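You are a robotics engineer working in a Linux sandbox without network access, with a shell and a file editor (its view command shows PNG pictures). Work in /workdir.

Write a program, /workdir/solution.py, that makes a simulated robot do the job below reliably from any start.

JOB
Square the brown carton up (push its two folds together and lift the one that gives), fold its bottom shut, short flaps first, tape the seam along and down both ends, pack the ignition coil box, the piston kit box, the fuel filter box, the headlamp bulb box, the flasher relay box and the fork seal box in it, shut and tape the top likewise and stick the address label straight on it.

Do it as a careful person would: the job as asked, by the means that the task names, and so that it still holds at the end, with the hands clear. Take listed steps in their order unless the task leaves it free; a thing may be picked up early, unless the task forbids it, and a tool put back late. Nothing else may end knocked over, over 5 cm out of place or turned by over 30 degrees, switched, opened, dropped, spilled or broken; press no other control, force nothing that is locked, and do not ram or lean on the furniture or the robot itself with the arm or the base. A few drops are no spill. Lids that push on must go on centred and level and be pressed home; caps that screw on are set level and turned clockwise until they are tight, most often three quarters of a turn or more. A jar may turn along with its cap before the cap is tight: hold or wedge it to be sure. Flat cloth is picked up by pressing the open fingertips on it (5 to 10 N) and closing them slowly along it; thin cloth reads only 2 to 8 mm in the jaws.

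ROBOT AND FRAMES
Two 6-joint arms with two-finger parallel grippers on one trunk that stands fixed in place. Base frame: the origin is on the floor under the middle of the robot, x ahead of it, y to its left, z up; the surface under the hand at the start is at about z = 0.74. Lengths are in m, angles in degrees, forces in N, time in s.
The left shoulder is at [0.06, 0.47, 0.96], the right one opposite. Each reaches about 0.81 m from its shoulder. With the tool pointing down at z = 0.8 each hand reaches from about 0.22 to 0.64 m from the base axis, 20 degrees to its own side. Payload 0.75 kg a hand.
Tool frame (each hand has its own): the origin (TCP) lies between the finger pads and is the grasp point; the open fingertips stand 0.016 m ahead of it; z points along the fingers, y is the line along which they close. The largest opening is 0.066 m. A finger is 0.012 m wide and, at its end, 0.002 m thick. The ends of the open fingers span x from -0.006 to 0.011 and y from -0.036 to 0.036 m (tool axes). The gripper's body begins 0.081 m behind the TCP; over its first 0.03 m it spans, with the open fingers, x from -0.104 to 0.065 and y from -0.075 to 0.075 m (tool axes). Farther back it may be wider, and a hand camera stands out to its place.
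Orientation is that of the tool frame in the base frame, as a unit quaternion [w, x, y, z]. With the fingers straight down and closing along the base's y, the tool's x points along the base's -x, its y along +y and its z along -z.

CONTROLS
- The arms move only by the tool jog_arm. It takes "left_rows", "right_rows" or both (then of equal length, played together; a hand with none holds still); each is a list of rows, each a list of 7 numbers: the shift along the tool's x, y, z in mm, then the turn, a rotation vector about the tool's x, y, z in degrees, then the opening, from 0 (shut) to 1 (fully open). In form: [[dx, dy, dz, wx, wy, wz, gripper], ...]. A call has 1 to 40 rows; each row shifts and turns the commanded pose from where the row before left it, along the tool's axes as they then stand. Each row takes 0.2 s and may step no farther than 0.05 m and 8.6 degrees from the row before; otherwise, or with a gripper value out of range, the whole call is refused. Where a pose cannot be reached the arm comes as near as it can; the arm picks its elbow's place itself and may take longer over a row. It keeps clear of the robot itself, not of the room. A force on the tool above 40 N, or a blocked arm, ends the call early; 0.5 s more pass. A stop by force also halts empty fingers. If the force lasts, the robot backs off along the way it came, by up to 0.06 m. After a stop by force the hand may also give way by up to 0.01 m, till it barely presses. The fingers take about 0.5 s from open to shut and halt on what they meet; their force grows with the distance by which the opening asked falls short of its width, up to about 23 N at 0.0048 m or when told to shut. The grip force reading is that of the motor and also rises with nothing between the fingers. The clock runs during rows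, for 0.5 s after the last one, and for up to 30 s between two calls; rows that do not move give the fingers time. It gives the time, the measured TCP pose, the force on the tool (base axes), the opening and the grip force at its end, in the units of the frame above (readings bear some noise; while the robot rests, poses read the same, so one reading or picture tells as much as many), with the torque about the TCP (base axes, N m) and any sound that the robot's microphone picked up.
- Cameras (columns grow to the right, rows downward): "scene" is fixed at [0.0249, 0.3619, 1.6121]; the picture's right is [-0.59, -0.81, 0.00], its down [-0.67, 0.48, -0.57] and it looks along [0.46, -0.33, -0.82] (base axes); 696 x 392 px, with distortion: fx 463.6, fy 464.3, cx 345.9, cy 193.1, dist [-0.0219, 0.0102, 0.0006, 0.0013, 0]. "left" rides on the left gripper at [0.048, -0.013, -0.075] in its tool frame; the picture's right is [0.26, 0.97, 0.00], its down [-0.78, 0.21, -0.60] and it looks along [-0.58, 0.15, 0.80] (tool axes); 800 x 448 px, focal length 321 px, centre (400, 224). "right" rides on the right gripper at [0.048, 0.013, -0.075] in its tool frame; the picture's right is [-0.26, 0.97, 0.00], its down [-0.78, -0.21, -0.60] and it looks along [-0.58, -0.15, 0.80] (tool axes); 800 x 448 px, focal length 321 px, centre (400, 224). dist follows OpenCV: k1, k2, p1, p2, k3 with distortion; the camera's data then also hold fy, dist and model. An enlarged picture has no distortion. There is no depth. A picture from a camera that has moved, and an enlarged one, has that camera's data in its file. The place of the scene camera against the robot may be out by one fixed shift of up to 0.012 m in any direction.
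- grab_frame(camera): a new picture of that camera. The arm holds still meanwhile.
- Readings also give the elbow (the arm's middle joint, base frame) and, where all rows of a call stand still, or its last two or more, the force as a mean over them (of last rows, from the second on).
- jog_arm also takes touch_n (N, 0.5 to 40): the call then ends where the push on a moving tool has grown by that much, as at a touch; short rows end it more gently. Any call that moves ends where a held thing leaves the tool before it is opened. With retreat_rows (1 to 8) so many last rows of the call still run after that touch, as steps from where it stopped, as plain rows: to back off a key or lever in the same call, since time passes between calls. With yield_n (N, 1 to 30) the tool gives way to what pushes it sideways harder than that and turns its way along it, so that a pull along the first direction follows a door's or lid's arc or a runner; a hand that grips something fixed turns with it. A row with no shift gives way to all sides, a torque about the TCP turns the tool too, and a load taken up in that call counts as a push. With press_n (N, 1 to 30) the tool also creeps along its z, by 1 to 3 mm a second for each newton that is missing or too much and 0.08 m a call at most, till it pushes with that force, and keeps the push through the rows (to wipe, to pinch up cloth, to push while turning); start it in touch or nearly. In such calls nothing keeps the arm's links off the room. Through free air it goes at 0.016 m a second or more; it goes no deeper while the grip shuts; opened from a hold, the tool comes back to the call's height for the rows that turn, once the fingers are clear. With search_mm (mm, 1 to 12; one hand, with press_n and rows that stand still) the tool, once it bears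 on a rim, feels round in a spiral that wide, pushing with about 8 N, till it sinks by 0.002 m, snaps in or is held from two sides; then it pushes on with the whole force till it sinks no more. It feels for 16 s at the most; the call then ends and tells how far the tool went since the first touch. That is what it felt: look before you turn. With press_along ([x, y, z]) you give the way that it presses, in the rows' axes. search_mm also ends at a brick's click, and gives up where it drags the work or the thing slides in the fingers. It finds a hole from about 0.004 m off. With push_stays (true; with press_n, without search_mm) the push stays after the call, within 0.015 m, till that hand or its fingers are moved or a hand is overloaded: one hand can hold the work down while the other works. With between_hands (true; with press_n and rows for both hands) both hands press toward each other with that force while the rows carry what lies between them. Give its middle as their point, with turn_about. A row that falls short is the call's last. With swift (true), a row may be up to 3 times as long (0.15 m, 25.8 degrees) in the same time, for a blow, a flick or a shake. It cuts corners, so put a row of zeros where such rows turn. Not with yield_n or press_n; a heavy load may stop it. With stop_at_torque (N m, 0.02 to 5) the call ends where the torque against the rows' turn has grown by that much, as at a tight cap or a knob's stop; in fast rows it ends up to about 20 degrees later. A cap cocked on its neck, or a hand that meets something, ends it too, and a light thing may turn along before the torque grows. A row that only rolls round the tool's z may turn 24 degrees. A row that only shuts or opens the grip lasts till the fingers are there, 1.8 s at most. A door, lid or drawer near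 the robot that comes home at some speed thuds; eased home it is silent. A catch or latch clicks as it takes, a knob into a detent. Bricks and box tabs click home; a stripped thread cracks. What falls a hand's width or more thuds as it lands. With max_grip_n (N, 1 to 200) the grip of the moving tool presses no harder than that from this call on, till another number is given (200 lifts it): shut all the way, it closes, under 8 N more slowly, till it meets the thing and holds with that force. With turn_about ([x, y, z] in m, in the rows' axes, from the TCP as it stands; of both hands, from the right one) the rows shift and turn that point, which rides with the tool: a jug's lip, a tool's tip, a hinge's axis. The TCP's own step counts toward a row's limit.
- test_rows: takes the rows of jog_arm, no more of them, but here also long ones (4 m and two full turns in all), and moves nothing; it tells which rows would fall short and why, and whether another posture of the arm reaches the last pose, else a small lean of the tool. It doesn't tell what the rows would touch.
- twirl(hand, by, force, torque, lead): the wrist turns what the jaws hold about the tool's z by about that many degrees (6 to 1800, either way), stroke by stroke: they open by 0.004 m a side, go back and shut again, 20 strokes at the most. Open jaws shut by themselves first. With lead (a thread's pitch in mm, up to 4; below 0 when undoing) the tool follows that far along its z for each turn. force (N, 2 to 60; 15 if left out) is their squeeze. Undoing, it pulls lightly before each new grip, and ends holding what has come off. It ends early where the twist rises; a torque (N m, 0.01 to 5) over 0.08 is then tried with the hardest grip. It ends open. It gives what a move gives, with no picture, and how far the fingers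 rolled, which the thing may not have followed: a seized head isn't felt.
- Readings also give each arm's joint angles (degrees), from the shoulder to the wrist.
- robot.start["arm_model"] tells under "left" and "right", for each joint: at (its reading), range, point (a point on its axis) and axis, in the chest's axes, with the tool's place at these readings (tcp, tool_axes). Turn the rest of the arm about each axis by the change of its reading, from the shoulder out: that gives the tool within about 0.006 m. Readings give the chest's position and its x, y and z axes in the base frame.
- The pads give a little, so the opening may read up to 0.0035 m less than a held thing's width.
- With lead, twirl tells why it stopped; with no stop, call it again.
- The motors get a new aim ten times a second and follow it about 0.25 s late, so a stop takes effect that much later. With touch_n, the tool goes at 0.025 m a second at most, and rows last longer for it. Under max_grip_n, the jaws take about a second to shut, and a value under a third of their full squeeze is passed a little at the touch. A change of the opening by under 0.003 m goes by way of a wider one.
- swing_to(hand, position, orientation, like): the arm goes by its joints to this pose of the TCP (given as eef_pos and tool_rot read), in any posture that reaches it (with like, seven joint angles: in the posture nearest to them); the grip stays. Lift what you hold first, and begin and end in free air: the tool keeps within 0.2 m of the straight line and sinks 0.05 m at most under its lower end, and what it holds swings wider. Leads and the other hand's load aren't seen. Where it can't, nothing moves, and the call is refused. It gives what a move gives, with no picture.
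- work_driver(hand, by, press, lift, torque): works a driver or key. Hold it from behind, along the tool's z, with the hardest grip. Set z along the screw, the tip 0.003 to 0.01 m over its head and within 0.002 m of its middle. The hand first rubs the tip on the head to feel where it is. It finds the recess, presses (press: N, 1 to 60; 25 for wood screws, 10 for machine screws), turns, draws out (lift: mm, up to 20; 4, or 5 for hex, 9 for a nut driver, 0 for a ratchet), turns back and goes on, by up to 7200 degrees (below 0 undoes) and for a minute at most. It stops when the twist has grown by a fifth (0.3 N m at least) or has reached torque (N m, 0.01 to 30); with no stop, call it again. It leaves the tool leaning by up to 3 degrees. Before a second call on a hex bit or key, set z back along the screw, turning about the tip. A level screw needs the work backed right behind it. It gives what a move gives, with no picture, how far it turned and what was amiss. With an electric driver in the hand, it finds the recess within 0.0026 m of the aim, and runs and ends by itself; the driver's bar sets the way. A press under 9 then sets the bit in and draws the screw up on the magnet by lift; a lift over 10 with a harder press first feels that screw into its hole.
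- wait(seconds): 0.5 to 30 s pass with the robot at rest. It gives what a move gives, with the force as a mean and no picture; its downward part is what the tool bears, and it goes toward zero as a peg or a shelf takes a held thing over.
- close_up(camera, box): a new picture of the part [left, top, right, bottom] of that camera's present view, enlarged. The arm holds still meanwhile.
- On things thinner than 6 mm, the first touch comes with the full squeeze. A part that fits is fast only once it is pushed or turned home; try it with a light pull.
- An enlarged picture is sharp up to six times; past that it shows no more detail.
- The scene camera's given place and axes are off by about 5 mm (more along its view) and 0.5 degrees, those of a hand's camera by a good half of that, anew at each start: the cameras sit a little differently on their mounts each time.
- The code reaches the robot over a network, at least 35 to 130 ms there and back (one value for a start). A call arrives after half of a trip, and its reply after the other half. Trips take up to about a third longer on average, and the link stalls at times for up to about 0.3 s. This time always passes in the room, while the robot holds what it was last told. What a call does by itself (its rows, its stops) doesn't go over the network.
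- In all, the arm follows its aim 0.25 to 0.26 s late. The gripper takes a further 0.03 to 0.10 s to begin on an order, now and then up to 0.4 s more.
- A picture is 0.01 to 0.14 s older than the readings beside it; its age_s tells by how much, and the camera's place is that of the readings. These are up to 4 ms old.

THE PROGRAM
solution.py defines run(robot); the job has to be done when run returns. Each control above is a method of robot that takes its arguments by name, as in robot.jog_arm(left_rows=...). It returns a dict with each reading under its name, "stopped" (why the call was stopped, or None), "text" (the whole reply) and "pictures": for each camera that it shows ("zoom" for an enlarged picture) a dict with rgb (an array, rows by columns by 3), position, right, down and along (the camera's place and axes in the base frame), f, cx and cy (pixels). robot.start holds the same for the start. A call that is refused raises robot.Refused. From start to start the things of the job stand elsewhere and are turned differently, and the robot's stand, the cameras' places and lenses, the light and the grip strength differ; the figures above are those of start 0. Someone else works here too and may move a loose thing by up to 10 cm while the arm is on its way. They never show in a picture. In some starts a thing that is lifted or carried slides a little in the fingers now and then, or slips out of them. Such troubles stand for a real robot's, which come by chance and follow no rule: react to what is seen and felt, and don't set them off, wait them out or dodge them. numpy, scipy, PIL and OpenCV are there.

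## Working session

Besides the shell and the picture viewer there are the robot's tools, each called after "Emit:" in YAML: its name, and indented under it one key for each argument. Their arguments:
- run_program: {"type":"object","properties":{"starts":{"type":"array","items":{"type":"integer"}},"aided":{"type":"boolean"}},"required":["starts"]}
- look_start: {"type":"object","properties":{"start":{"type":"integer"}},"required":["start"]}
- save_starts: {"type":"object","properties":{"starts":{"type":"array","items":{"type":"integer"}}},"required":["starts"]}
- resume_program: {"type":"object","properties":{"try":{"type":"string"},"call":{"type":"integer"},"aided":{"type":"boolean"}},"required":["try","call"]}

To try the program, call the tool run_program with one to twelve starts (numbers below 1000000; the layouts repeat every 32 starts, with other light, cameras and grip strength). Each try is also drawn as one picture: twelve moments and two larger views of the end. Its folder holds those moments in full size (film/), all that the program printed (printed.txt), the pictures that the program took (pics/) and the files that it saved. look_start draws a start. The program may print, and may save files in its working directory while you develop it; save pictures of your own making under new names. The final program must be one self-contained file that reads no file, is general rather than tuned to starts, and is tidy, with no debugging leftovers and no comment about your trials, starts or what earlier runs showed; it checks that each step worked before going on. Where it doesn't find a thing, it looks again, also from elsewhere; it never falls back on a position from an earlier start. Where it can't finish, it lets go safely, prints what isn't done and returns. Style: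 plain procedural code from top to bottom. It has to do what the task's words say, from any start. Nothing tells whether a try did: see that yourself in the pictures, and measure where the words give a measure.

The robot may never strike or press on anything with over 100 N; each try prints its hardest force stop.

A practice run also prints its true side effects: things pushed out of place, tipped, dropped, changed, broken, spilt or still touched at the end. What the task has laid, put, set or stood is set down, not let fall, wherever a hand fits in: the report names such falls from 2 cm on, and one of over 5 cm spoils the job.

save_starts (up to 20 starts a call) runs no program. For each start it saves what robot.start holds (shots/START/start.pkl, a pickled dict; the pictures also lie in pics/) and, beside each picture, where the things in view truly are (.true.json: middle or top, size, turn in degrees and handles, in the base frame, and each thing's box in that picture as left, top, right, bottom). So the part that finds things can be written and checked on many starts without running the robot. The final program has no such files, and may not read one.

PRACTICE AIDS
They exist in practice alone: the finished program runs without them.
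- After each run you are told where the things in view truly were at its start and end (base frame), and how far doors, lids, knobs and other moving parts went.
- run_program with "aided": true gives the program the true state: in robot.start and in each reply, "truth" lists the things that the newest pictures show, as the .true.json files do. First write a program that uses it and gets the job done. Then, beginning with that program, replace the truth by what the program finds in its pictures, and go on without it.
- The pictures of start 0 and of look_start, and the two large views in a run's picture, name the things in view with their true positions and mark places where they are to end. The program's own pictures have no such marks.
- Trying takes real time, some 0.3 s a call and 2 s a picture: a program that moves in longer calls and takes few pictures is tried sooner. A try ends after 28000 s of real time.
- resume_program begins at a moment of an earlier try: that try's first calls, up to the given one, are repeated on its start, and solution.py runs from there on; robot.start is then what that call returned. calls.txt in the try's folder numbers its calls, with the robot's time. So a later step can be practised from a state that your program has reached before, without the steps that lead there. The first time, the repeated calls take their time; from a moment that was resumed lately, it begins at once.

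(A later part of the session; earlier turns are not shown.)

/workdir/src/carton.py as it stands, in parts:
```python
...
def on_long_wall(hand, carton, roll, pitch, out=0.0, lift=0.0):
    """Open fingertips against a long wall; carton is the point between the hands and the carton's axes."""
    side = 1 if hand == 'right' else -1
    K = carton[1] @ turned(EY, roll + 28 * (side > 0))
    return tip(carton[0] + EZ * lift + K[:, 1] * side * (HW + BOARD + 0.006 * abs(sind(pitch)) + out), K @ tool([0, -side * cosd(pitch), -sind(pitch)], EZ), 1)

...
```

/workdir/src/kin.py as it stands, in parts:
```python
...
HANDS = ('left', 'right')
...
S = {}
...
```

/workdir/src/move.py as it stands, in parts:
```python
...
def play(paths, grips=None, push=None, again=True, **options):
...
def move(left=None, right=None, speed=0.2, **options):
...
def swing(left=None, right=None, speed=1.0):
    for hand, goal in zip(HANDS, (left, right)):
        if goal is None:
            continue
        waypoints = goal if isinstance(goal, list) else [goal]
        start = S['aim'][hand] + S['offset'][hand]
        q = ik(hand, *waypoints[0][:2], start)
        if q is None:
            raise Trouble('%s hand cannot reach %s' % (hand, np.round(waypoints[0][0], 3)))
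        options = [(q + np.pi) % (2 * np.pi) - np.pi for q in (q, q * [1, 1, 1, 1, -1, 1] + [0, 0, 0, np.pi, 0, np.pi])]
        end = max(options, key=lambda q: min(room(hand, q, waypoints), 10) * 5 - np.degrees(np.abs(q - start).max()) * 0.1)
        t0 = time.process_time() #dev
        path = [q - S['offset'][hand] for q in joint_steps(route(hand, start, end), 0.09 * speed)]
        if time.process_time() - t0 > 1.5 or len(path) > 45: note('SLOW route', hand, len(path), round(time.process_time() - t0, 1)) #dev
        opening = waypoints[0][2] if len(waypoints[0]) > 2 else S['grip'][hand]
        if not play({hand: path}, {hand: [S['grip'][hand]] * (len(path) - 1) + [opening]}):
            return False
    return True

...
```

```bash
cd /workdir; cat src/dev.py src/carton.py src/see0.py src/shut.py
```

```text
np.set_printoptions(precision=3, suppress=True, linewidth=200)
def A(*v): return np.array(v, float)
def note(*a):
    with open('log.txt', 'a') as f: print('%.0f' % S['reply']['t'], *a, file=f)
class Counting:
    def __init__(s, robot, n=0): s.r, s.n, s.start, s.Refused, s.truth = robot, n, robot.start, robot.Refused, robot.start.get('truth', [])
    def __getattr__(s, name):
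        f = getattr(s.r, name)
        def call(**k):
            s.n += 1; r = f(**k); s.truth = r.get('truth', s.truth)
            for line in r.get('text', '').split('\n'):
                if re.search('sound|heard|microph', line): note('SOUND', line[:150])
            for h in HANDS:
                if h + '_force' in r and np.linalg.norm(r[h + '_force']) > 24 and name == 'jog_arm' and h + '_rows' in k: note('READS', h, r[h + '_force'], 'stretch %.3f' % np.linalg.norm(chain(h, read_joints(h, r))[2][3] - SHOULDER[h]))
            return r
        return call
MOCK = lambda: type(S['robot'].r).__name__ == 'Mock'
def truth():
    T = {t['name'].replace('brown carton ', ''): t for t in S['robot'].truth}
    S.setdefault('seen', {}).update(T)
    return T
def snap(cam='scene', at=None, half=0.2, tag=''):
    robot = S['robot']
    if at is None:
        pic = robot.grab_frame(camera=cam)['pictures'][cam]
    else:
        pic = S.get('scenepic') if cam == 'scene' and 'scenepic' in S else robot.grab_frame(camera=cam)['pictures'][cam]
        if cam == 'scene': S['scenepic'] = pic
        d = np.array(at) - pic['position']; z = d @ pic['along']
        u, v = pic['cx'] + pic['f'] * (d @ pic['right']) / z, pic['cy'] + pic['f'] * (d @ pic['down']) / z
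        w = abs(half * pic['f'] / z); H, W = pic['rgb'].shape[:2]; u, v = np.clip(u, 0, W), np.clip(v, 0, H)
        pic = robot.close_up(camera=cam, box=[int(max(0, u - w * 1.5)), int(max(0, v - w * 0.85)), int(min(W, u + w * 1.5)), int(min(H, v + w * 0.85))])['pictures']['zoom']
    S['nsnap'] = S.get('nsnap', 0) + 1
    cv2.imwrite('s%03d_%s.jpg' % (S['nsnap'], tag.replace(' ', '_')), pic['rgb'][:, :, ::-1])
    return pic
def checkpoint(name):
    pickle.dump(dict({k: v for k, v in S.items() if k not in ('robot',)}, calls=S['robot'].n), open('ck_%s.pkl' % name, 'wb')); note('CHECKPOINT', name, 'call', S['robot'].n)
def restore(robot, path):
    S.update(pickle.load(open(path, 'rb'))); S['robot'] = Counting(robot, S['calls']); S['nsnap'] = 0; S['sounds'] = ''
    if MOCK():
        for h in HANDS: robot.T[h] = fk(h, S['cmd'][h]); robot.q[h] = S['cmd'][h]
    else: take_reply(robot.start)
KNOWN = {0: ([0.4228, 0.3604], [0.79, -0.74, 0.79, -1.81, -1.32, -2.49], [-1.49, -0.45, 0.18, 4.81, -1.11, -3.25]),
         1: ([0.4031, 0.308], [-0.87, 0, 0, 1.39, -0.86, -5], [0.15, -0.13, 0.18, -1.67, 0.46, -0.65]),
         3: ([0.464, 0.3803], [0, 0, 0, 0.06, -0.22, 0.68], [-1.09, -0.14, -0.25, 2.64, 0, 0.52]),
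         5: ([0.4366, 0.3826], [0.47, -0.73, 0.25, -1.63, -0.5, 2.86], [-0.16, -0.29, -0.38, 0.04, 1.12, -1.37])}
def begin_known(robot, k=None, left=1.0, right=1.0):
    begin(Counting(robot)); S['grip'].update(left=left, right=right)
    S['k'] = k = k if k is not None else min(KNOWN, key=lambda k: np.linalg.norm(A(*KNOWN[k][0]) - robot.start['left_eef_pos'][:2]))
    S['offset'] = {'left': np.radians(KNOWN[k][1]), 'right': np.radians(KNOWN[k][2])}
    for h in HANDS: resync(h)
def show(*names):
    for n in names:
        for k, t in truth().items():
            if n in k: note('  ', k, {a: b for a, b in t.items() if a not in ('name', 'box', 'size')})
def flaps_now():
    return {''.join(w[0] for w in n.split()[:2]): t['now'] for n, t in truth().items() if 'now' in t and ('flap' in n or 'wall' in n)}
def rep(tag, hands=HANDS, pic=False):
    if pic is not False: snap(tag=tag) if pic is True else snap(at=pic, half=0.2, tag=tag)
    r = S['reply']; c = truth().get('brown carton'); I = lambda v: str(np.round(v).astype(int).tolist()).replace(',', '')
    note(tag, ' '.join('%s e%s F%s w%.0f' % (h[0], I((pose(h)[0] - aimed(h)[0]) * 1e3), I(felt(h)), r[h + '_grip_width'] * 1e3) for h in hands),
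         c and (c['centre'], c['yaw'], c['tilt']), ' '.join('%s%d' % kv for kv in flaps_now().items() if abs(kv[1]) > 1 and kv[0] not in ('lw', 'bw')))
def mock_free(*names):
    if MOCK(): S['robot'].r.obst = {i: b for i, b in S['panels'].items() if i not in names}
def dbg(hand, waypoints):
    import sys
    q0 = ik(hand, *waypoints[0][:2], np.zeros(6))
    for q in (q0, q0 * [1, 1, 1, 1, -1, 1] + [0, 0, 0, np.pi, 0, np.pi]):
        q = (q + np.pi) % (2 * np.pi) - np.pi; out = [np.degrees(q).round().astype(int).tolist()]
        for a, b in zip(waypoints, waypoints[1:]):
            for t in np.linspace(0.1, 1, 10):
                q = None if q is None else ik(hand, *between(a[:2], b[:2], t), q)
            out.append(None if q is None else np.degrees(q).round().astype(int).tolist())
        print('test line', hand, str(out).replace(', ', ' '), file=sys.stderr)

def record(cam, tag, **extra):
    if MOCK(): return
    pic = snap(cam, tag=tag)
    with open('rec.pkl', 'ab') as f:
        pickle.dump(dict(tag=tag, cam=cam, pic=dict(pic, rgb=cv2.imencode('.png', pic['rgb'])[1]), q=dict(S['q']), offset=S['offset'], truth=S['robot'].truth, carton=S.get('carton'), gun=S.get('gun'), grip=dict(S['grip']), **extra), f)

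HL, HW, HH, FLAP, BOARD = 0.11, 0.075, 0.0505, 0.075, 0.0035
ROLLER, NOSE, ROLLER_RADIUS = np.array([0.235, -0.033, 0.0025]), np.array([0.245, 0, -0.029]), 0.012

def sind(a):
    return np.sin(np.radians(a))

def cosd(a):
    return np.cos(np.radians(a))

def turned(axis, degrees):
    return rotvec(np.asarray(axis, float) * np.radians(degrees))

def tip(p, R, opening=0):
    return p - R @ [0.0025, 0, 0.016], R, opening

def shifted(goal, by):
    return (goal[0] + by, *goal[1:])

def carton_frame():
    rim, B = S['carton']
    return rim, B[:, 0], B[:, 1]

def keep_clear_of_carton(near=0, far=0, left=0, right=0):
    rim, U, N = carton_frame()
    S['solids'] = [(rim - EZ * 0.09, S['carton'][1], np.array([HL + BOARD, HW + BOARD, 0.09]))]
    for out, reach, half, angle in ((U, HL, HW, near), (-U, HL, HW, far), (-N, HW, HL, left), (N, HW, HL, right)):
        along, side = EZ * cosd(angle) - out * sind(angle), np.cross(out, EZ)
        S['solids'].append((rim + out * reach + along * FLAP / 2, np.column_stack([side, along, np.cross(side, along)]), np.array([half, FLAP / 2, 0.002])))
    S['panels'] = dict(zip(('body', 'near', 'far', 'left', 'right'), S['solids'])); mock_free() #dev

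def brace(hand, out=0.0, z=-0.019, carton=None):
    """Open fingertips against an end wall: the left hand's on the near one, the right hand's on the far one."""
    rim, B = carton or S['carton']
    if hand == 'left':
        return tip(rim + B @ [HL + 0.007 + out, 0, z], B @ tool([-sind(38), 0, -cosd(38)], EX), 1)
    return tip(rim + B @ [-HL - 0.007 - out, 0, z], B @ turned(EX, -18) @ tool([sind(33), 0, -cosd(33)], -EX), 1)

def on_long_wall(hand, carton, roll, pitch, out=0.0, lift=0.0):
    """Open fingertips against a long wall; carton is the point between the hands and the carton's axes."""
    side = 1 if hand == 'right' else -1
    K = carton[1] @ turned(EY, roll + 28 * (side > 0))
    return tip(carton[0] + EZ * lift + K[:, 1] * side * (HW + BOARD + 0.006 * abs(sind(pitch)) + out), K @ tool([0, -side * cosd(pitch), -sind(pitch)], EZ), 1)

def carry_between_hands(parts, squeeze):
    stages = [stage for part, _ in parts for stage in part]
    for hand in HANDS:
        swing(**{hand: [on_long_wall(hand, *stages[0], 0.025, 0.05)] + [on_long_wall(hand, *stage) for stage in stages]})
    mock_free('near', 'far', 'left', 'right', 'body') #dev
    move(**{h: [on_long_wall(h, *stages[0], 0.012, 0.008), on_long_wall(h, *stages[0], 0.003)] for h in HANDS}, speed=0.06)
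    for part, speed in parts:
        force = part[-1][0][1][:, 1] * squeeze
        move(**{h: [on_long_wall(h, *stage) for stage in part] for h in HANDS}, speed=speed, push={'left': force, 'right': -force})
        rep('carry', pic=True) #dev
    move(**{h: [on_long_wall(h, *stages[-1], *away) for away in ((0, 0), (0.008, 0.005), (0.02, 0.06))] for h in HANDS}, speed=0.06)

def slide_carton(up, place, yaw):
    for _ in range(3):
        see_carton(up)
        rim, B = S['carton']
        goal = (np.append(place, rim[2]), rz(np.radians(yaw)))
        note('slide off by', np.round((rim - goal[0]) * 1e3), np.degrees(logrot(goal[1].T @ B))[2].round(1)) #dev
        if np.linalg.norm(rim - goal[0]) < 0.01 and np.linalg.norm(logrot(goal[1].T @ B)) < np.radians(3):
            return
        keep_clear_of_carton()
        stages = [(between(shifted(S['carton'], -EZ * 0.033), shifted(goal, -EZ * 0.033), t), 180, -32) for t in (0, 0.5, 1)]
        carry_between_hands([(stages[:1], 0.02), (stages[1:], 0.05)], 9)
        S['carton'] = goal

def see_carton(up):
    """truth stand-in: rim centre and axes of the standing carton"""
    if MOCK(): return
    snap(); T = truth(); c = T.get('brown carton')
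    if c is None:
        note('carton not in truth', list(T)); return
    th = [180 - t['now'] if 'back' in n else t['now'] for n, t in T.items() if 'wall' in n and 'now' in t]; th = th[0] if th else S.get('th', 90); S['th'] = th
    u = A(cosd(c['yaw']), sind(c['yaw']), 0); n = np.cross(u, EZ * up)
    o = A(*c['centre']) + n * (HW + BOARD / 2) + u * HW * cosd(th)
    yaw = (c['yaw'] - 145 + 90) % 180 - 90 + 145
    S['carton'] = (o + EZ * HH, rz(np.radians(yaw)))
def see_gun():
    x, y, a = {0: (0.333, -0.301, 3), 1: (0.364, -0.336, 7), 3: (0.33, -0.345, 0), 5: (0.319, -0.292, -6)}[S['k']]
    if not MOCK():
        snap(); 'red tape gun' in truth() or snap('right')
    g = truth().get('red tape gun')
    if g and not MOCK(): (x, y, _), a = g['handles'][0], g['yaw']
    return A(x, y, 0.769), rz(np.radians(a))
def gun_in_hand(look=True):
    if look and not MOCK():
        snap(); 'red tape gun' in truth() or snap('right')
    g = truth().get('red tape gun')
    if MOCK() or g is None and 'gun' not in S: hh, d = A(-0.012, 0, -0.033), A(0.064, -0.018, 0.069)
    elif g is None: return S['gun']
    else:
        h = A(*g['handles'][0]); p, R = pose('right'); d = R.T @ (A(*g['centre']) - h); hh = R.T @ (h - p)
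    f0 = unit(d * [1, 0, 1]); w0 = -EY; a = np.arcsin((d @ w0) / np.linalg.norm(d)) - np.arctan2(0.018, 0.0935)
    f = f0 * np.cos(a) + w0 * np.sin(a); w = w0 * np.cos(a) - f0 * np.sin(a)
    S['inhand'] = 'hh%s incl %.0f pry %.0f' % ((hh * 1e3).round().astype(int), np.degrees(np.arctan2(f0[0], f0[2])), np.degrees(a))
    return hh + f * 0.235 - w * 0.033 + np.cross(f, w) * 0.0025, np.column_stack([f, w, np.cross(f, w)])
def see_box(name):
    if not MOCK(): snap(); name in truth() or snap('left')
    t = truth().get(name) or S['seen'][name]
    return A(*t['centre']), np.radians(t['yaw'])
def see_label():
    if not MOCK(): snap()
    t = truth().get('address label') or S['seen']['address label']
    return A(*t['centre']), np.radians(t['yaw'])
def look_at_gun():
    record('left', 'gun'); carry_gun(gun_in_hand())

def fold_short_flaps(up):
    lever = 0.045
    for hand, other, s in (('left', 'right', 1), ('right', 'left', -1)):
        see_carton(up)
        rim, U, N = carton_frame()
        hinge = rim - EZ * 0.003

        def pad(angle, shift=0.0):
            lean = 20 - 7 * np.clip((angle - 30) / 60, 0, 1)
            R = turned(N, 12 * (s > 0)) @ tool(-EZ * cosd(lean) + N * s * sind(lean), -N * s)
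            return tip(hinge + U * (shift + s * (HL - 0.0015 - lever * sind(angle) + 0.0055 * cosd(angle))) + EZ * (lever * cosd(angle) + BOARD * sind(angle))
                       + N * s * 0.022 * np.clip(angle / 60, 0.3, 1), R)

        keep_clear_of_carton(near=70 * (s < 0))
        swing(**{other: [brace(other, 0.025, -0.011), brace(other)]})
        swing(**{hand: [pad(-20, s * 0.018), pad(125)]})
        mock_free('near', 'far') #dev
        move(**{hand: pad(-20), other: brace(other)}, speed=0.08)
        shift = 0.0
        for angle in (0, 25, 50, 75, 100, 125):
            force = (0.15 + 0.0006 * angle) / lever * (0.6 if angle < 10 else 1)
            move(**{hand: [pad(angle - 12, shift), pad(angle, shift)], other: brace(other)}, speed=0.05,
                 push={hand: -(U * s * cosd(angle) + EZ * sind(angle)) * force, other: U * s * max(0, cosd(angle)) * force * 0.8})
            shift = (pose(other)[0] - aimed(other)[0]) @ U
            rep('fold %d' % angle) #dev
        take_reply(S['robot'].wait(seconds=3))
        rep('folded', pic=rim) #dev
        move(**{hand: [pad(100, shift), shifted(pad(65, shift), EZ * 0.005), shifted(pad(30, shift + s * 0.02), EZ * 0.01)],
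                other: [brace(other), brace(other, 0.015), brace(other, 0.025, -0.011)]}, speed=0.1)
        rep('released', pic=True) #dev

def on_long_flap(hand, angle, over, pitch, lift=0.0, shift=0.0):
    rim, U, N = carton_frame()
    inward, along, skew = (N, 0.05, 20) if hand == 'left' else (-N, -0.035, -22)
    R = tool((inward * cosd(skew) - U * sind(skew)) * cosd(pitch) - EZ * sind(pitch), -EZ)
    p = rim + EZ * lift + U * along + inward * (shift - HW) + turned(np.cross(EZ, inward), angle) @ (EZ * (FLAP + min(over, 0)) - inward * BOARD)
    return p - R @ [0.0085 + 0.194 * max(over, 0), 0, 0.016 - max(over, 0)], R, 0

def holding(skew, pitch, opening, across):
    rim, U, N = carton_frame()
    R = tool((N * cosd(skew) - U * sind(skew)) * cosd(pitch) - EZ * sind(pitch), -EZ)
    return rim + EZ * BOARD + U * 0.062 + N * across - R @ [0.0085, opening * MAX_OPENING / 2, 0.016], R, opening

def press_long_flap(hand, steps):
    inward = carton_frame()[2] * (1 if hand == 'left' else -1)
    for angle, over, pitch, force in steps:
        move(**{hand: on_long_flap(hand, angle, over, pitch)}, speed=0.06, push={hand: -EZ * force + inward * 2 * (angle < 70)})
        rep('%s %d' % (hand, angle)) #dev

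def fold_long_flaps(up):
    see_carton(up)
    rim, U, N = carton_frame()
    flap = on_long_flap
    wedge = tip(rim + N * 0.028, tool(-N * cosd(72) - EZ * sind(72), -EZ), 1)
    across = holding(70, 50, 0.6, -0.02)
    by_the_edge = [(angle, 0.018, pitch, force) for angle, pitch, force in ((0, 0, 7), (15, 0, 11), (30, 0, 12), (45, 3, 10), (62, 14, 8))]
    keep_clear_of_carton(near=70, far=70)
    swing(right=shifted(wedge, EZ * 0.05), left=[flap('left', 0, 0.03, 0, 0.02), flap('left', 90, -0.012, 30), across])
    mock_free('near', 'far', 'left') #dev
    move(right=shifted(wedge, EZ * 0.03), left=flap('left', 0, 0.02, 0, 0.002), speed=0.1)
    move(right=shifted(wedge, -EZ * 0.008), speed=0.04, push={'right': -EZ * 6})
    rep('shorts down', pic=True) #dev
    press_long_flap('left', by_the_edge)
    move(left=[flap('left', 45, 0.018, 3, 0.002), flap('left', 25, 0.018, 0, 0.012), flap('left', 10, 0.0, 20, 0.012, -0.012), flap('left', 15, -0.017, 35)], speed=0.1)
    press_long_flap('left', [(angle, -0.017, 35, force) for angle, force in ((35, 3), (55, 5), (75, 7), (90, 13))])
    grip(right=0.4)
    move(right=shifted(wedge[:2], EZ * 0.06 + N * 0.01 - U * 0.01), speed=0.1)
    rep('out', pic=True) #dev
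    keep_clear_of_carton(90, 90, 90)
    mock_free('near', 'far', 'left', 'body') #dev
    swing(right=[flap('right', 0, 0.03, 0, 0.02), flap('right', 84, 0.018, 35)])
    mock_free('near', 'far', 'left', 'body', 'right') #dev
    move(right=flap('right', 0, 0.02, 0, 0.002), speed=0.06)
    press_long_flap('right', by_the_edge + [(74, 0.018, 26, 9), (84, 0.018, 36, 14)])
    move(left=[flap('left', 90, -0.017, 35, 0.02), shifted(across, EZ * 0.02), shifted(across, EZ * 0.006)], speed=0.1)
    move(left=across, speed=0.04, push={'left': -EZ * 20})
    move(right=[shifted(flap('right', 84, 0.018, 36), EZ * 0.02), flap('right', 90, -0.02, 36, 0.08)], speed=0.1)
    keep_clear_of_carton(90, 90, 90, 90)
    mock_free('near', 'far', 'left', 'body', 'right') #dev
    rep('held', pic=rim) #dev
```

```bash
cd /workdir; cat src/tape.py src/pack.py exp/e40.py; cat tools/mk.sh tools/m.sh; cat runs/067_start3/log.txt
```

```text
def carry_gun(held):
    roller, G = S['gun'] = held
    S['contact']['right'] = roller
    S['weight']['right'] = (4.5, roller + G @ [-0.11, 0.045, 0])
    S['load']['right'] = np.array([(*(roller + G @ [a, b, 0]), r) for a, b, r in
                                   ((0, 0.005, 0.03), (-0.105, 0.062, 0.06), (-0.05, 0.02, 0.03), (-0.24, 0.04, 0.02), (-0.28, 0.04, 0.02))])

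def carry_nothing(hand):
    S['contact'][hand], S['weight'][hand], S['load'][hand] = np.array([0.0025, 0, 0.016]), (0.0, np.zeros(3)), np.zeros((0, 4))

def about_the_nose(droop, in_jaws, lift=0.0):
    handle, G = S['gun place']
    return handle + G @ NOSE + G @ turned(EY, droop) @ (in_jaws - NOSE) + EZ * lift, tool(-EZ, G[:, 0])

def take_gun():
    S['gun place'] = see_gun()
    in_jaws = np.array([0.044, 0, -0.005])
    swing(right=(*about_the_nose(0, in_jaws, 0.1), 1))
    move(right=(*about_the_nose(0, in_jaws), 0.65), speed=0.1)
    rep('at handle') #dev
    grip(right=0, rows=7, max_grip_n=9)
    rep('light grip') #dev
    move(right=[about_the_nose(a, in_jaws) for a in np.linspace(0, 52, 7)], speed=0.08)
    gun_in_hand(); rep('drooped ' + S['inhand']) #dev
    grip(right=0, rows=4, max_grip_n=200)
    move(right=about_the_nose(52, in_jaws, 0.06), speed=0.08)
    carry_gun(gun_in_hand())
    note(S['inhand']) #dev

def put_gun_back():
    roller, held = S['gun']
    droop = np.degrees(np.arctan2(held[2, 0], held[0, 0]))
    in_jaws = ROLLER - held.T @ roller
    swing(right=about_the_nose(droop, in_jaws, 0.06), speed=0.7)
    move(right=about_the_nose(droop, in_jaws, 0.004), speed=0.08)
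    carry_nothing('right')
    move(right=[about_the_nose(a, in_jaws) for a in np.linspace(droop, 8, 6)], speed=0.06)
    move(right=about_the_nose(0, in_jaws, -0.004), speed=0.02, touch_n=6)
    grip(right=0.65, rows=4)
    move(right=about_the_nose(0, in_jaws, 0.1), speed=0.1)
    rep('gun back', pic=True); show('gun') #dev

def gun_at(u, z, tilt, n=0.0):
    rim, U, N = carton_frame()
    f, w = -EZ * cosd(tilt) - U * sind(tilt), -U * cosd(tilt) + EZ * sind(tilt)
    R = np.column_stack([f, w, np.cross(f, w)]) @ S['gun'][1].T
    return rim + U * u + N * n + EZ * (z + BOARD) - R @ S['gun'][0], R

def roller_place():
    (rim, B), (p, R) = S['carton'], pose('right')
    return (p + R @ S['gun'][0] - rim - EZ * BOARD) @ B

def roll(*stages, along=0.0, down=0.0, speed=0.03):
    move(right=[gun_at(*stage) for stage in stages], speed=speed, push={'right': carton_frame()[1] * along - EZ * down})
    rim, B = S['carton']; snap(at=rim + B @ [stages[-1][0] * 0.5, 0, 0.06], half=0.17); r, G = gun_in_hand(False); q, R = pose('right'); c = truth().get('brown carton'); I = lambda v: (np.array(v) * 1e3).round().astype(int) #dev
    note(' ', I(stages[-1][:2]), stages[-1][2], I(stages[-1][3:]), 'true', I((q + R @ r - rim - EZ * BOARD) @ B), 'rigid', I(roller_place()), 'felt', (felt('right') @ B).round(1), S['inhand'], c and (c['centre'][:2], c['yaw'])) #dev

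def pried_onto(u):
    """The roller is known to lie at u: the gun has tipped that far between the jaws."""
    roller, G = S['gun']
    trailing = pose('right')[1] @ G[:, 1] @ carton_frame()[1]
    turn = turned(G[:, 2], np.clip(np.degrees((u - roller_place()[0]) / trailing / 0.2), -7, 7))
    pivot = roller - G @ [0.2, -0.033, 0]
    carry_gun((pivot + turn @ (roller - pivot), turn @ G))

def tape_far_end():
    end, r = HL + BOARD, ROLLER_RADIUS
    x = end + r
    for n, force in ((0, WALL), (-0.008, 5.5), (0.008, 5.5), (0, 7)):
        roll((-x - 0.02, 0.01, -20, n), (-x - 0.02, -0.037, -25, n), speed=0.08)
        roll((-x - 0.004, -0.036, -25, n))
        heard('rip')
        roll((-x, -0.028, -25, n), along=force, speed=0.007)
        roll((-x, 0.003, -25, n), along=force)
        if heard('rip') or MOCK():
            pried_onto(-x)
            roll((-x, 0.0, -25, n), speed=0.003)
            roll((-x, r + 0.008, -20, n), (-end + 0.012, r + 0.008, 0, 0))
            return
        roll((-x - 0.004, 0.003, -25, n), speed=0.005)
    raise Trouble('the tape does not take on the end wall')

def tape_along(start, stop, tilts, look):
    r, found = ROLLER_RADIUS, 0.0
    for n in (0, -0.007, 0.007, -0.013, 0.013):
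        if n:
            roll((stop, r + 0.007, tilts[1], found), (start - 0.005, r + 0.007, tilts[0], n))
            roll((start - 0.005, r, tilts[0], n), down=8, speed=0.006)
        heard('rip')
        roll((stop, r, tilts[1], n), along=1, down=7)
        if heard('rip') or MOCK():
            return
    raise Trouble('the tape does not take on the seam')

def tape_seam(up):
    see_carton(up)
    end, r = HL + BOARD, ROLLER_RADIUS
    swing(right=[gun_at(-0.1, 0.04, 0), gun_at(-end - 0.035, -0.04, -25), gun_at(0, 0, 0), gun_at(end, 0, 55)], speed=0.7)
    look_at_gun()
    roll((-end - 0.03, 0.04, -10))
    tape_far_end()
    look_at_gun()
    roll((-end + 0.012, r + 0.004, 0))
    roll((-end + 0.012, r, 0), down=7, speed=0.004)
    look_at_gun()
    tape_along(-end + 0.012, -0.055, (0, 0), True)
    look_at_gun()
    tape_along(-0.055, -0.005, (0, 3), True)
    look_at_gun()
    across, aside = holding(70, 50, 0.6, -0.02), holding(10, 32, 0, -0.05)
    move(left=[shifted(across, EZ * 0.02), shifted(aside, EZ * 0.02), shifted(aside, EZ * 0.004)], speed=0.1)
    move(left=aside, speed=0.04, push={'left': -EZ * 15})
    record('left', 'aside') #dev
    checkpoint('aside%d' % up) #dev
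    tape_along(-0.005, 0.05, (3, 12), False)
    tape_along(0.05, end - 0.01, (12, 25), False)
    tape_near_end()

def tape_near_end():
    end, r = HL + BOARD, ROLLER_RADIUS
    x = end + r
    roll((end - 0.01, r + 0.007, 25), speed=0.008)
    roll((x + 0.004, r + 0.005, 50, -0.003), speed=0.06)
    for n, force in ((-0.004, WALL), (-0.011, 5), (0.004, 5), (-0.018, 5)):
        roll((x + 0.005, -0.008, 60, n))
        heard('rip')
        roll((x, -0.009, 60, n), along=-force, speed=0.005)
        record('left', 'wall') #dev
        roll((x, -0.04, 60, n), along=-force)
        if heard('rip') or MOCK():
            break
        roll((x + 0.015, -0.04, 60, n), speed=0.015)
    else:
        raise Trouble('the tape does not take on the end wall')
    for tilt in (52, 45, 39, 33, 27):
        roll((x, -0.04, tilt, n), along=-force)
        if heard('snap'):
            break
    roll((x + 0.015, -0.04, tilt, n))
    move(right=[gun_at(x + 0.02, -0.02, min(tilt, 35)), gun_at(x + 0.015, 0.04, 25, 0.06), gun_at(0.08, 0.05, 15, 0.14)], speed=0.08)

BOXES = {'piston kit box': ((0.058, 0.055, 0.042), (-0.068, -0.038, 0.007)),
         'fuel filter box': ((0.070, 0.036, 0.036), (-0.068, 0.033, 0.007)),
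         'flasher relay box': ((0.050, 0.040, 0.038), (0.068, -0.038, 0.007)),
         'headlamp bulb box': ((0.068, 0.038, 0.038), (0.068, 0.031, 0.007)),
         'ignition coil box': ((0.095, 0.050, 0.040), (0.0, 0.019, 0.0035)),
         'fork seal box': ((0.080, 0.044, 0.024), (0.0, 0.021, 0.0435))}

def turn_over(place, yaw):
    see_carton(-1)
    rim, B = S['carton']
    start, end = (rim - EZ * 0.07, B), (np.append(place, TABLE + BOARD + 0.069), rz(np.radians(yaw)))
    aloft = (np.array([0.385, -0.02, 0.93]), rz(np.radians(160)))
    keep_clear_of_carton(90, 90, 90, 90)
    carry_between_hands([([(start, 0, 32)], 0.02), ([(shifted(start, EZ * 0.04), 0, 25), (aloft, 0, 0)], 0.08), ([(aloft, roll, 0) for roll in range(30, 181, 30)], 0.1),
                         ([(shifted(end, EZ * 0.06), 180, -25), (shifted(end, EZ * 0.015), 180, -32)], 0.08), ([(end, 180, -32)], 0.03)], 7)
    S['carton'] = (np.append(place, TABLE + BOARD + 2 * HH), end[1])
    keep_clear_of_carton()
    swing(right=(np.array([0.28, -0.3, 1.0]), tool(-EZ, -EX), 1))

def pack(name):
    (length, width, height), (u, n, floor) = BOXES[name]
    side, tilt, lean = np.sign(n), 20 * np.sign(u), 25
    in_hand = np.array([abs(n) - 0.025, 0, height / 2 + 0.002])
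    jaws = tool([-sind(lean), 0, -cosd(lean)], EX)
    holding_box = lambda middle, axes, opening=0: (middle + axes @ in_hand, axes @ jaws, opening)
    see_carton(1)
    rim, B = S['carton']
    keep_clear_of_carton()
    middle, yaw = see_box(name)
    axes = max((rz(yaw), rz(yaw + np.pi)), key=lambda a: a[:, 0] @ (-B[:, 1] * side - EX * 0.9))
    wide, loose = min(1, (width + 0.02) / MAX_OPENING), min(1, (width + 0.007) / MAX_OPENING)
    swing(left=[holding_box(middle + EZ * 0.07, axes, wide), holding_box(middle, axes)])
    move(left=holding_box(middle, axes, wide), speed=0.08)
    grip(left=0, rows=4)
    move(left=holding_box(middle + EZ * 0.07, axes), speed=0.12)
    rep('lifted', ['left']) #dev
    S['load']['left'] = np.array([(*(jaws.T @ (np.array([a, 0, 0]) - in_hand)), 0.03) for a in (-length / 2 + 0.02, length / 2 - 0.02)])

    def inside(u, n, z, tilt):
        return holding_box(np.append(rim[:2], TABLE + z) + B @ [u, n, 0], B @ turned(EY, -tilt) @ rz(-side * np.pi / 2))

    low = floor + height / 2 * cosd(tilt) + width / 2 * abs(sind(tilt))
    u -= np.sign(u) * (height / 2 * abs(sind(tilt)) + width / 2 * (1 - cosd(tilt)))
    way_in = [inside(0.04, 0, 0.225, -20), inside(0.02, n * 0.5, 0.165, -10), inside(u * 0.4, n, 0.12, tilt * 0.5), inside(u, n, max(low + 0.015, 0.075), tilt), inside(u, n, low + 0.002, tilt)]
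    swing(left=way_in, speed=0.8)
    move(left=way_in[1:-1], speed=0.1)
    rep('in', ['left']) #dev
    move(left=way_in[-1], speed=0.04)
    rep('down', ['left'], pic=rim); show(name) #dev
    grip(left=loose, rows=4)
    S['load']['left'] = np.zeros((0, 4))
    move(left=[(*w[:2], loose) for w in way_in[-2::-1]], speed=0.12)
    rep('out', ['left'], pic=rim) #dev
    t = truth().get(name); t and note('   ', name, ((A(*t['centre']) - rim) @ B * 1e3).round(), t['yaw'], t['tilt']) #dev
WALL = 3.5
def run(robot):
    restore(robot, '/workdir/runs/060_start3/ck_slid.pkl')
    slide_carton(1, [0.39, -0.05], 147)
    fold_short_flaps(1); fold_long_flaps(1); checkpoint('shut')
    take_gun(); checkpoint('gun')
    tape_seam(1)
    move(left=shifted(aimed('left'), EZ * 0.04)); put_gun_back(); checkpoint('taped')
    swing(left=(A(0.35, 0.25, 1.05), tool(-EZ, -EX), 1))
    rim, B = S['carton']; snap(at=rim + B @ [0.05, 0, -0.02], half=0.12, tag='near')
    swing(right=(rim + B @ [-0.16, 0.05, 0], tool(-EZ - B[:, 1] * 0.3, -B[:, 0]), 1)); snap('right', tag='far')
#!/bin/bash
cd /workdir; cat src/kin.py src/geom.py src/move.py src/dev.py src/carton.py ${SEE:-src/see0.py} $(ls src/open.py src/shut.py src/tape.py src/pack.py src/label.py 2>/dev/null) "$@" > solution.py; python3 -c "import ast;ast.parse(open('solution.py').read())"
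#!/bin/bash
for s in "$@"; do python3 /workdir/tools/mock.py $s 2>&1 | grep -E "WARN|mock ok|Error|test line" | awk '/^WARN/{k=$0; sub(/^WARN call [0-9]+ /,"",k); sub(/\|.*/,"",k); gsub(/[-0-9]/,"",k); if(seen[k]++>=2) next} {print}' | cut -c1-420; done
494 slide off by [10. 21.  0.] -3.0
511 carry l e[-3 0 -4] F[-5 -7 0] w66 r e[0 2 2] F[6 8 -4] w66 ([0.441, 0.033, 0.792], -36.0, 90) bt-1 lb89 rb89 rw87
512 carry l e[-3 2 -4] F[-5 -8 -1] w66 r e[0 3 2] F[5 7 -2] w66 ([0.429, 0.016, 0.792], -33.0, 90) bt-1 fb90 lb89 rb89 rw87
514 slide off by [-9. -6.  0.] 0.0
519 carry l e[0 -2 0] F[-5 -7 -1] w66 r e[0 1 2] F[3 4 -1] w66 ([0.419, 0.009, 0.792], -33.0, 90) bt-1 fb90 lb89 rb89 rw87
520 carry l e[-2 -1 -1] F[-5 -7 -1] w66 r e[-1 2 2] F[6 7 -6] w66 ([0.426, 0.016, 0.792], -33.0, 90) bt-1 fb90 lb89 rb89 rw87
522 slide off by [-9. -6.  0.] 1.0
526 carry l e[-1 -3 -1] F[-6 -6 0] w66 r e[0 0 2] F[10 14 -8] w65 ([0.417, 0.009, 0.792], -32.0, 90) bt-1 fb90 lb89 rb89 rw87
527 carry l e[-3 -1 -1] F[-6 -5 0] w66 r e[-1 1 2] F[7 9 -4] w65 ([0.424, 0.016, 0.792], -33.0, 90) bt-1 fb90 lb89 rb89 rw87
545 fold 0 l e[6 0 1] F[1 -3 -1] w0 r e[-3 2 -3] F[-3 -1 2] w65 ([0.412, 0.015, 0.792], -34.0, 90) lt-16 rw87 rb89 bt-1 lb89 fb90
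546 fold 25 l e[8 2 0] F[0 1 1] w0 r e[-4 3 -2] F[-2 0 0] w65 ([0.411, 0.015, 0.792], -34.0, 90) lt-16 rw87 rb89 bt-1 lb89 fb90
547 fold 50 l e[7 2 -3] F[1 -1 0] w0 r e[-4 4 -2] F[-2 0 1] w65 ([0.411, 0.015, 0.792], -34.0, 90) rw87 lt-16 bt-1 rb89 lb89 fb90
548 fold 75 l e[2 2 -5] F[1 -1 0] w0 r e[-5 3 -1] F[-1 -1 0] w65 ([0.411, 0.015, 0.792], -34.0, 90) rw87 lt-16 bt-1 rb89 lb89 fb90
549 fold 100 l e[3 1 8] F[2 -6 -15] w0 r e[-3 1 -1] F[-1 -1 -1] w65 ([0.411, 0.015, 0.792], -34.0, 90) rw87 lt-13 bt-1 rb89 lb89 fb90
550 stopped stopped in row 3 (left hand): the force on the tool passed its limit at 47 N (the readings are from after the stop); the commanded pose is now the mea
554 stopped stopped in row 5 (left hand): the force on the tool passed its limit at 46 N (the readings are from after the stop); the commanded pose is now the mea
```

```bash
cd /workdir; python3 - <<'E'
import re
p='src/move.py'; s=open(p).read()
s=s.replace("""        t0 = time.process_time() #dev
        path =""","""        opening = waypoints[0][2] if len(waypoints[0]) > 2 else S['grip'][hand]
        S['grip'][hand] = min(S['grip'][hand], opening)
        t0 = time.process_time() #dev
        path =""")
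s=s.replace("""        opening = waypoints[0][2] if len(waypoints[0]) > 2 else S['grip'][hand]
        if not play(""","""        if not play(""")
open(p,'w').write(s)
p='src/carton.py'; s=open(p).read()
s=s.replace("""    move(**{h: [on_long_wall(h, *stages[-1], *away) for away in ((0, 0), (0.008, 0.005), (0.02, 0.06))] for h in HANDS}, speed=0.06)""",
"""    move(**{h: [on_long_wall(h, *stages[-1], *away) for away in [(0, 0)] * 7 + [(0.008, 0.005), (0.02, 0.06)]] for h in HANDS}, speed=0.06)""")
open(p,'w').write(s)
E
tools/mk.sh exp/e40.py && tools/m.sh 3 | grep -v 'q5\|test line'
```

```text
WARN call 9 {'left body': -5} | fold_short_flaps move(**{hand: [pad(angle - 12, shift), pad(angle, shift)], other: brac
WARN call 19 {'right body': -3} | fold_short_flaps move(**{hand: [pad(angle - 12, shift), pad(angle, shift)], other: brac
WARN call 24 {'right right': -2} | fold_long_flaps move(right=shifted(wedge, -EZ * 0.008), speed=0.04, push={'right': -EZ
WARN call 25 {'right right': -2} | fold_long_flaps press_long_flap('left', by_the_edge)
WARN call 28 {'left body': 0, 'right right': -2} | fold_long_flaps press_long_flap('left', by_the_edge)
WARN call 46 {'left jump': -1} | fold_long_flaps move(left=[flap('left', 90, -0.017, 35, 0.02), shifted(across, EZ * 0.
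WARN call 68 {'left jump': -2} | tape_seam move(left=[shifted(across, EZ * 0.02), shifted(aside, EZ * 0.02), shif
mock ok, t=215
```

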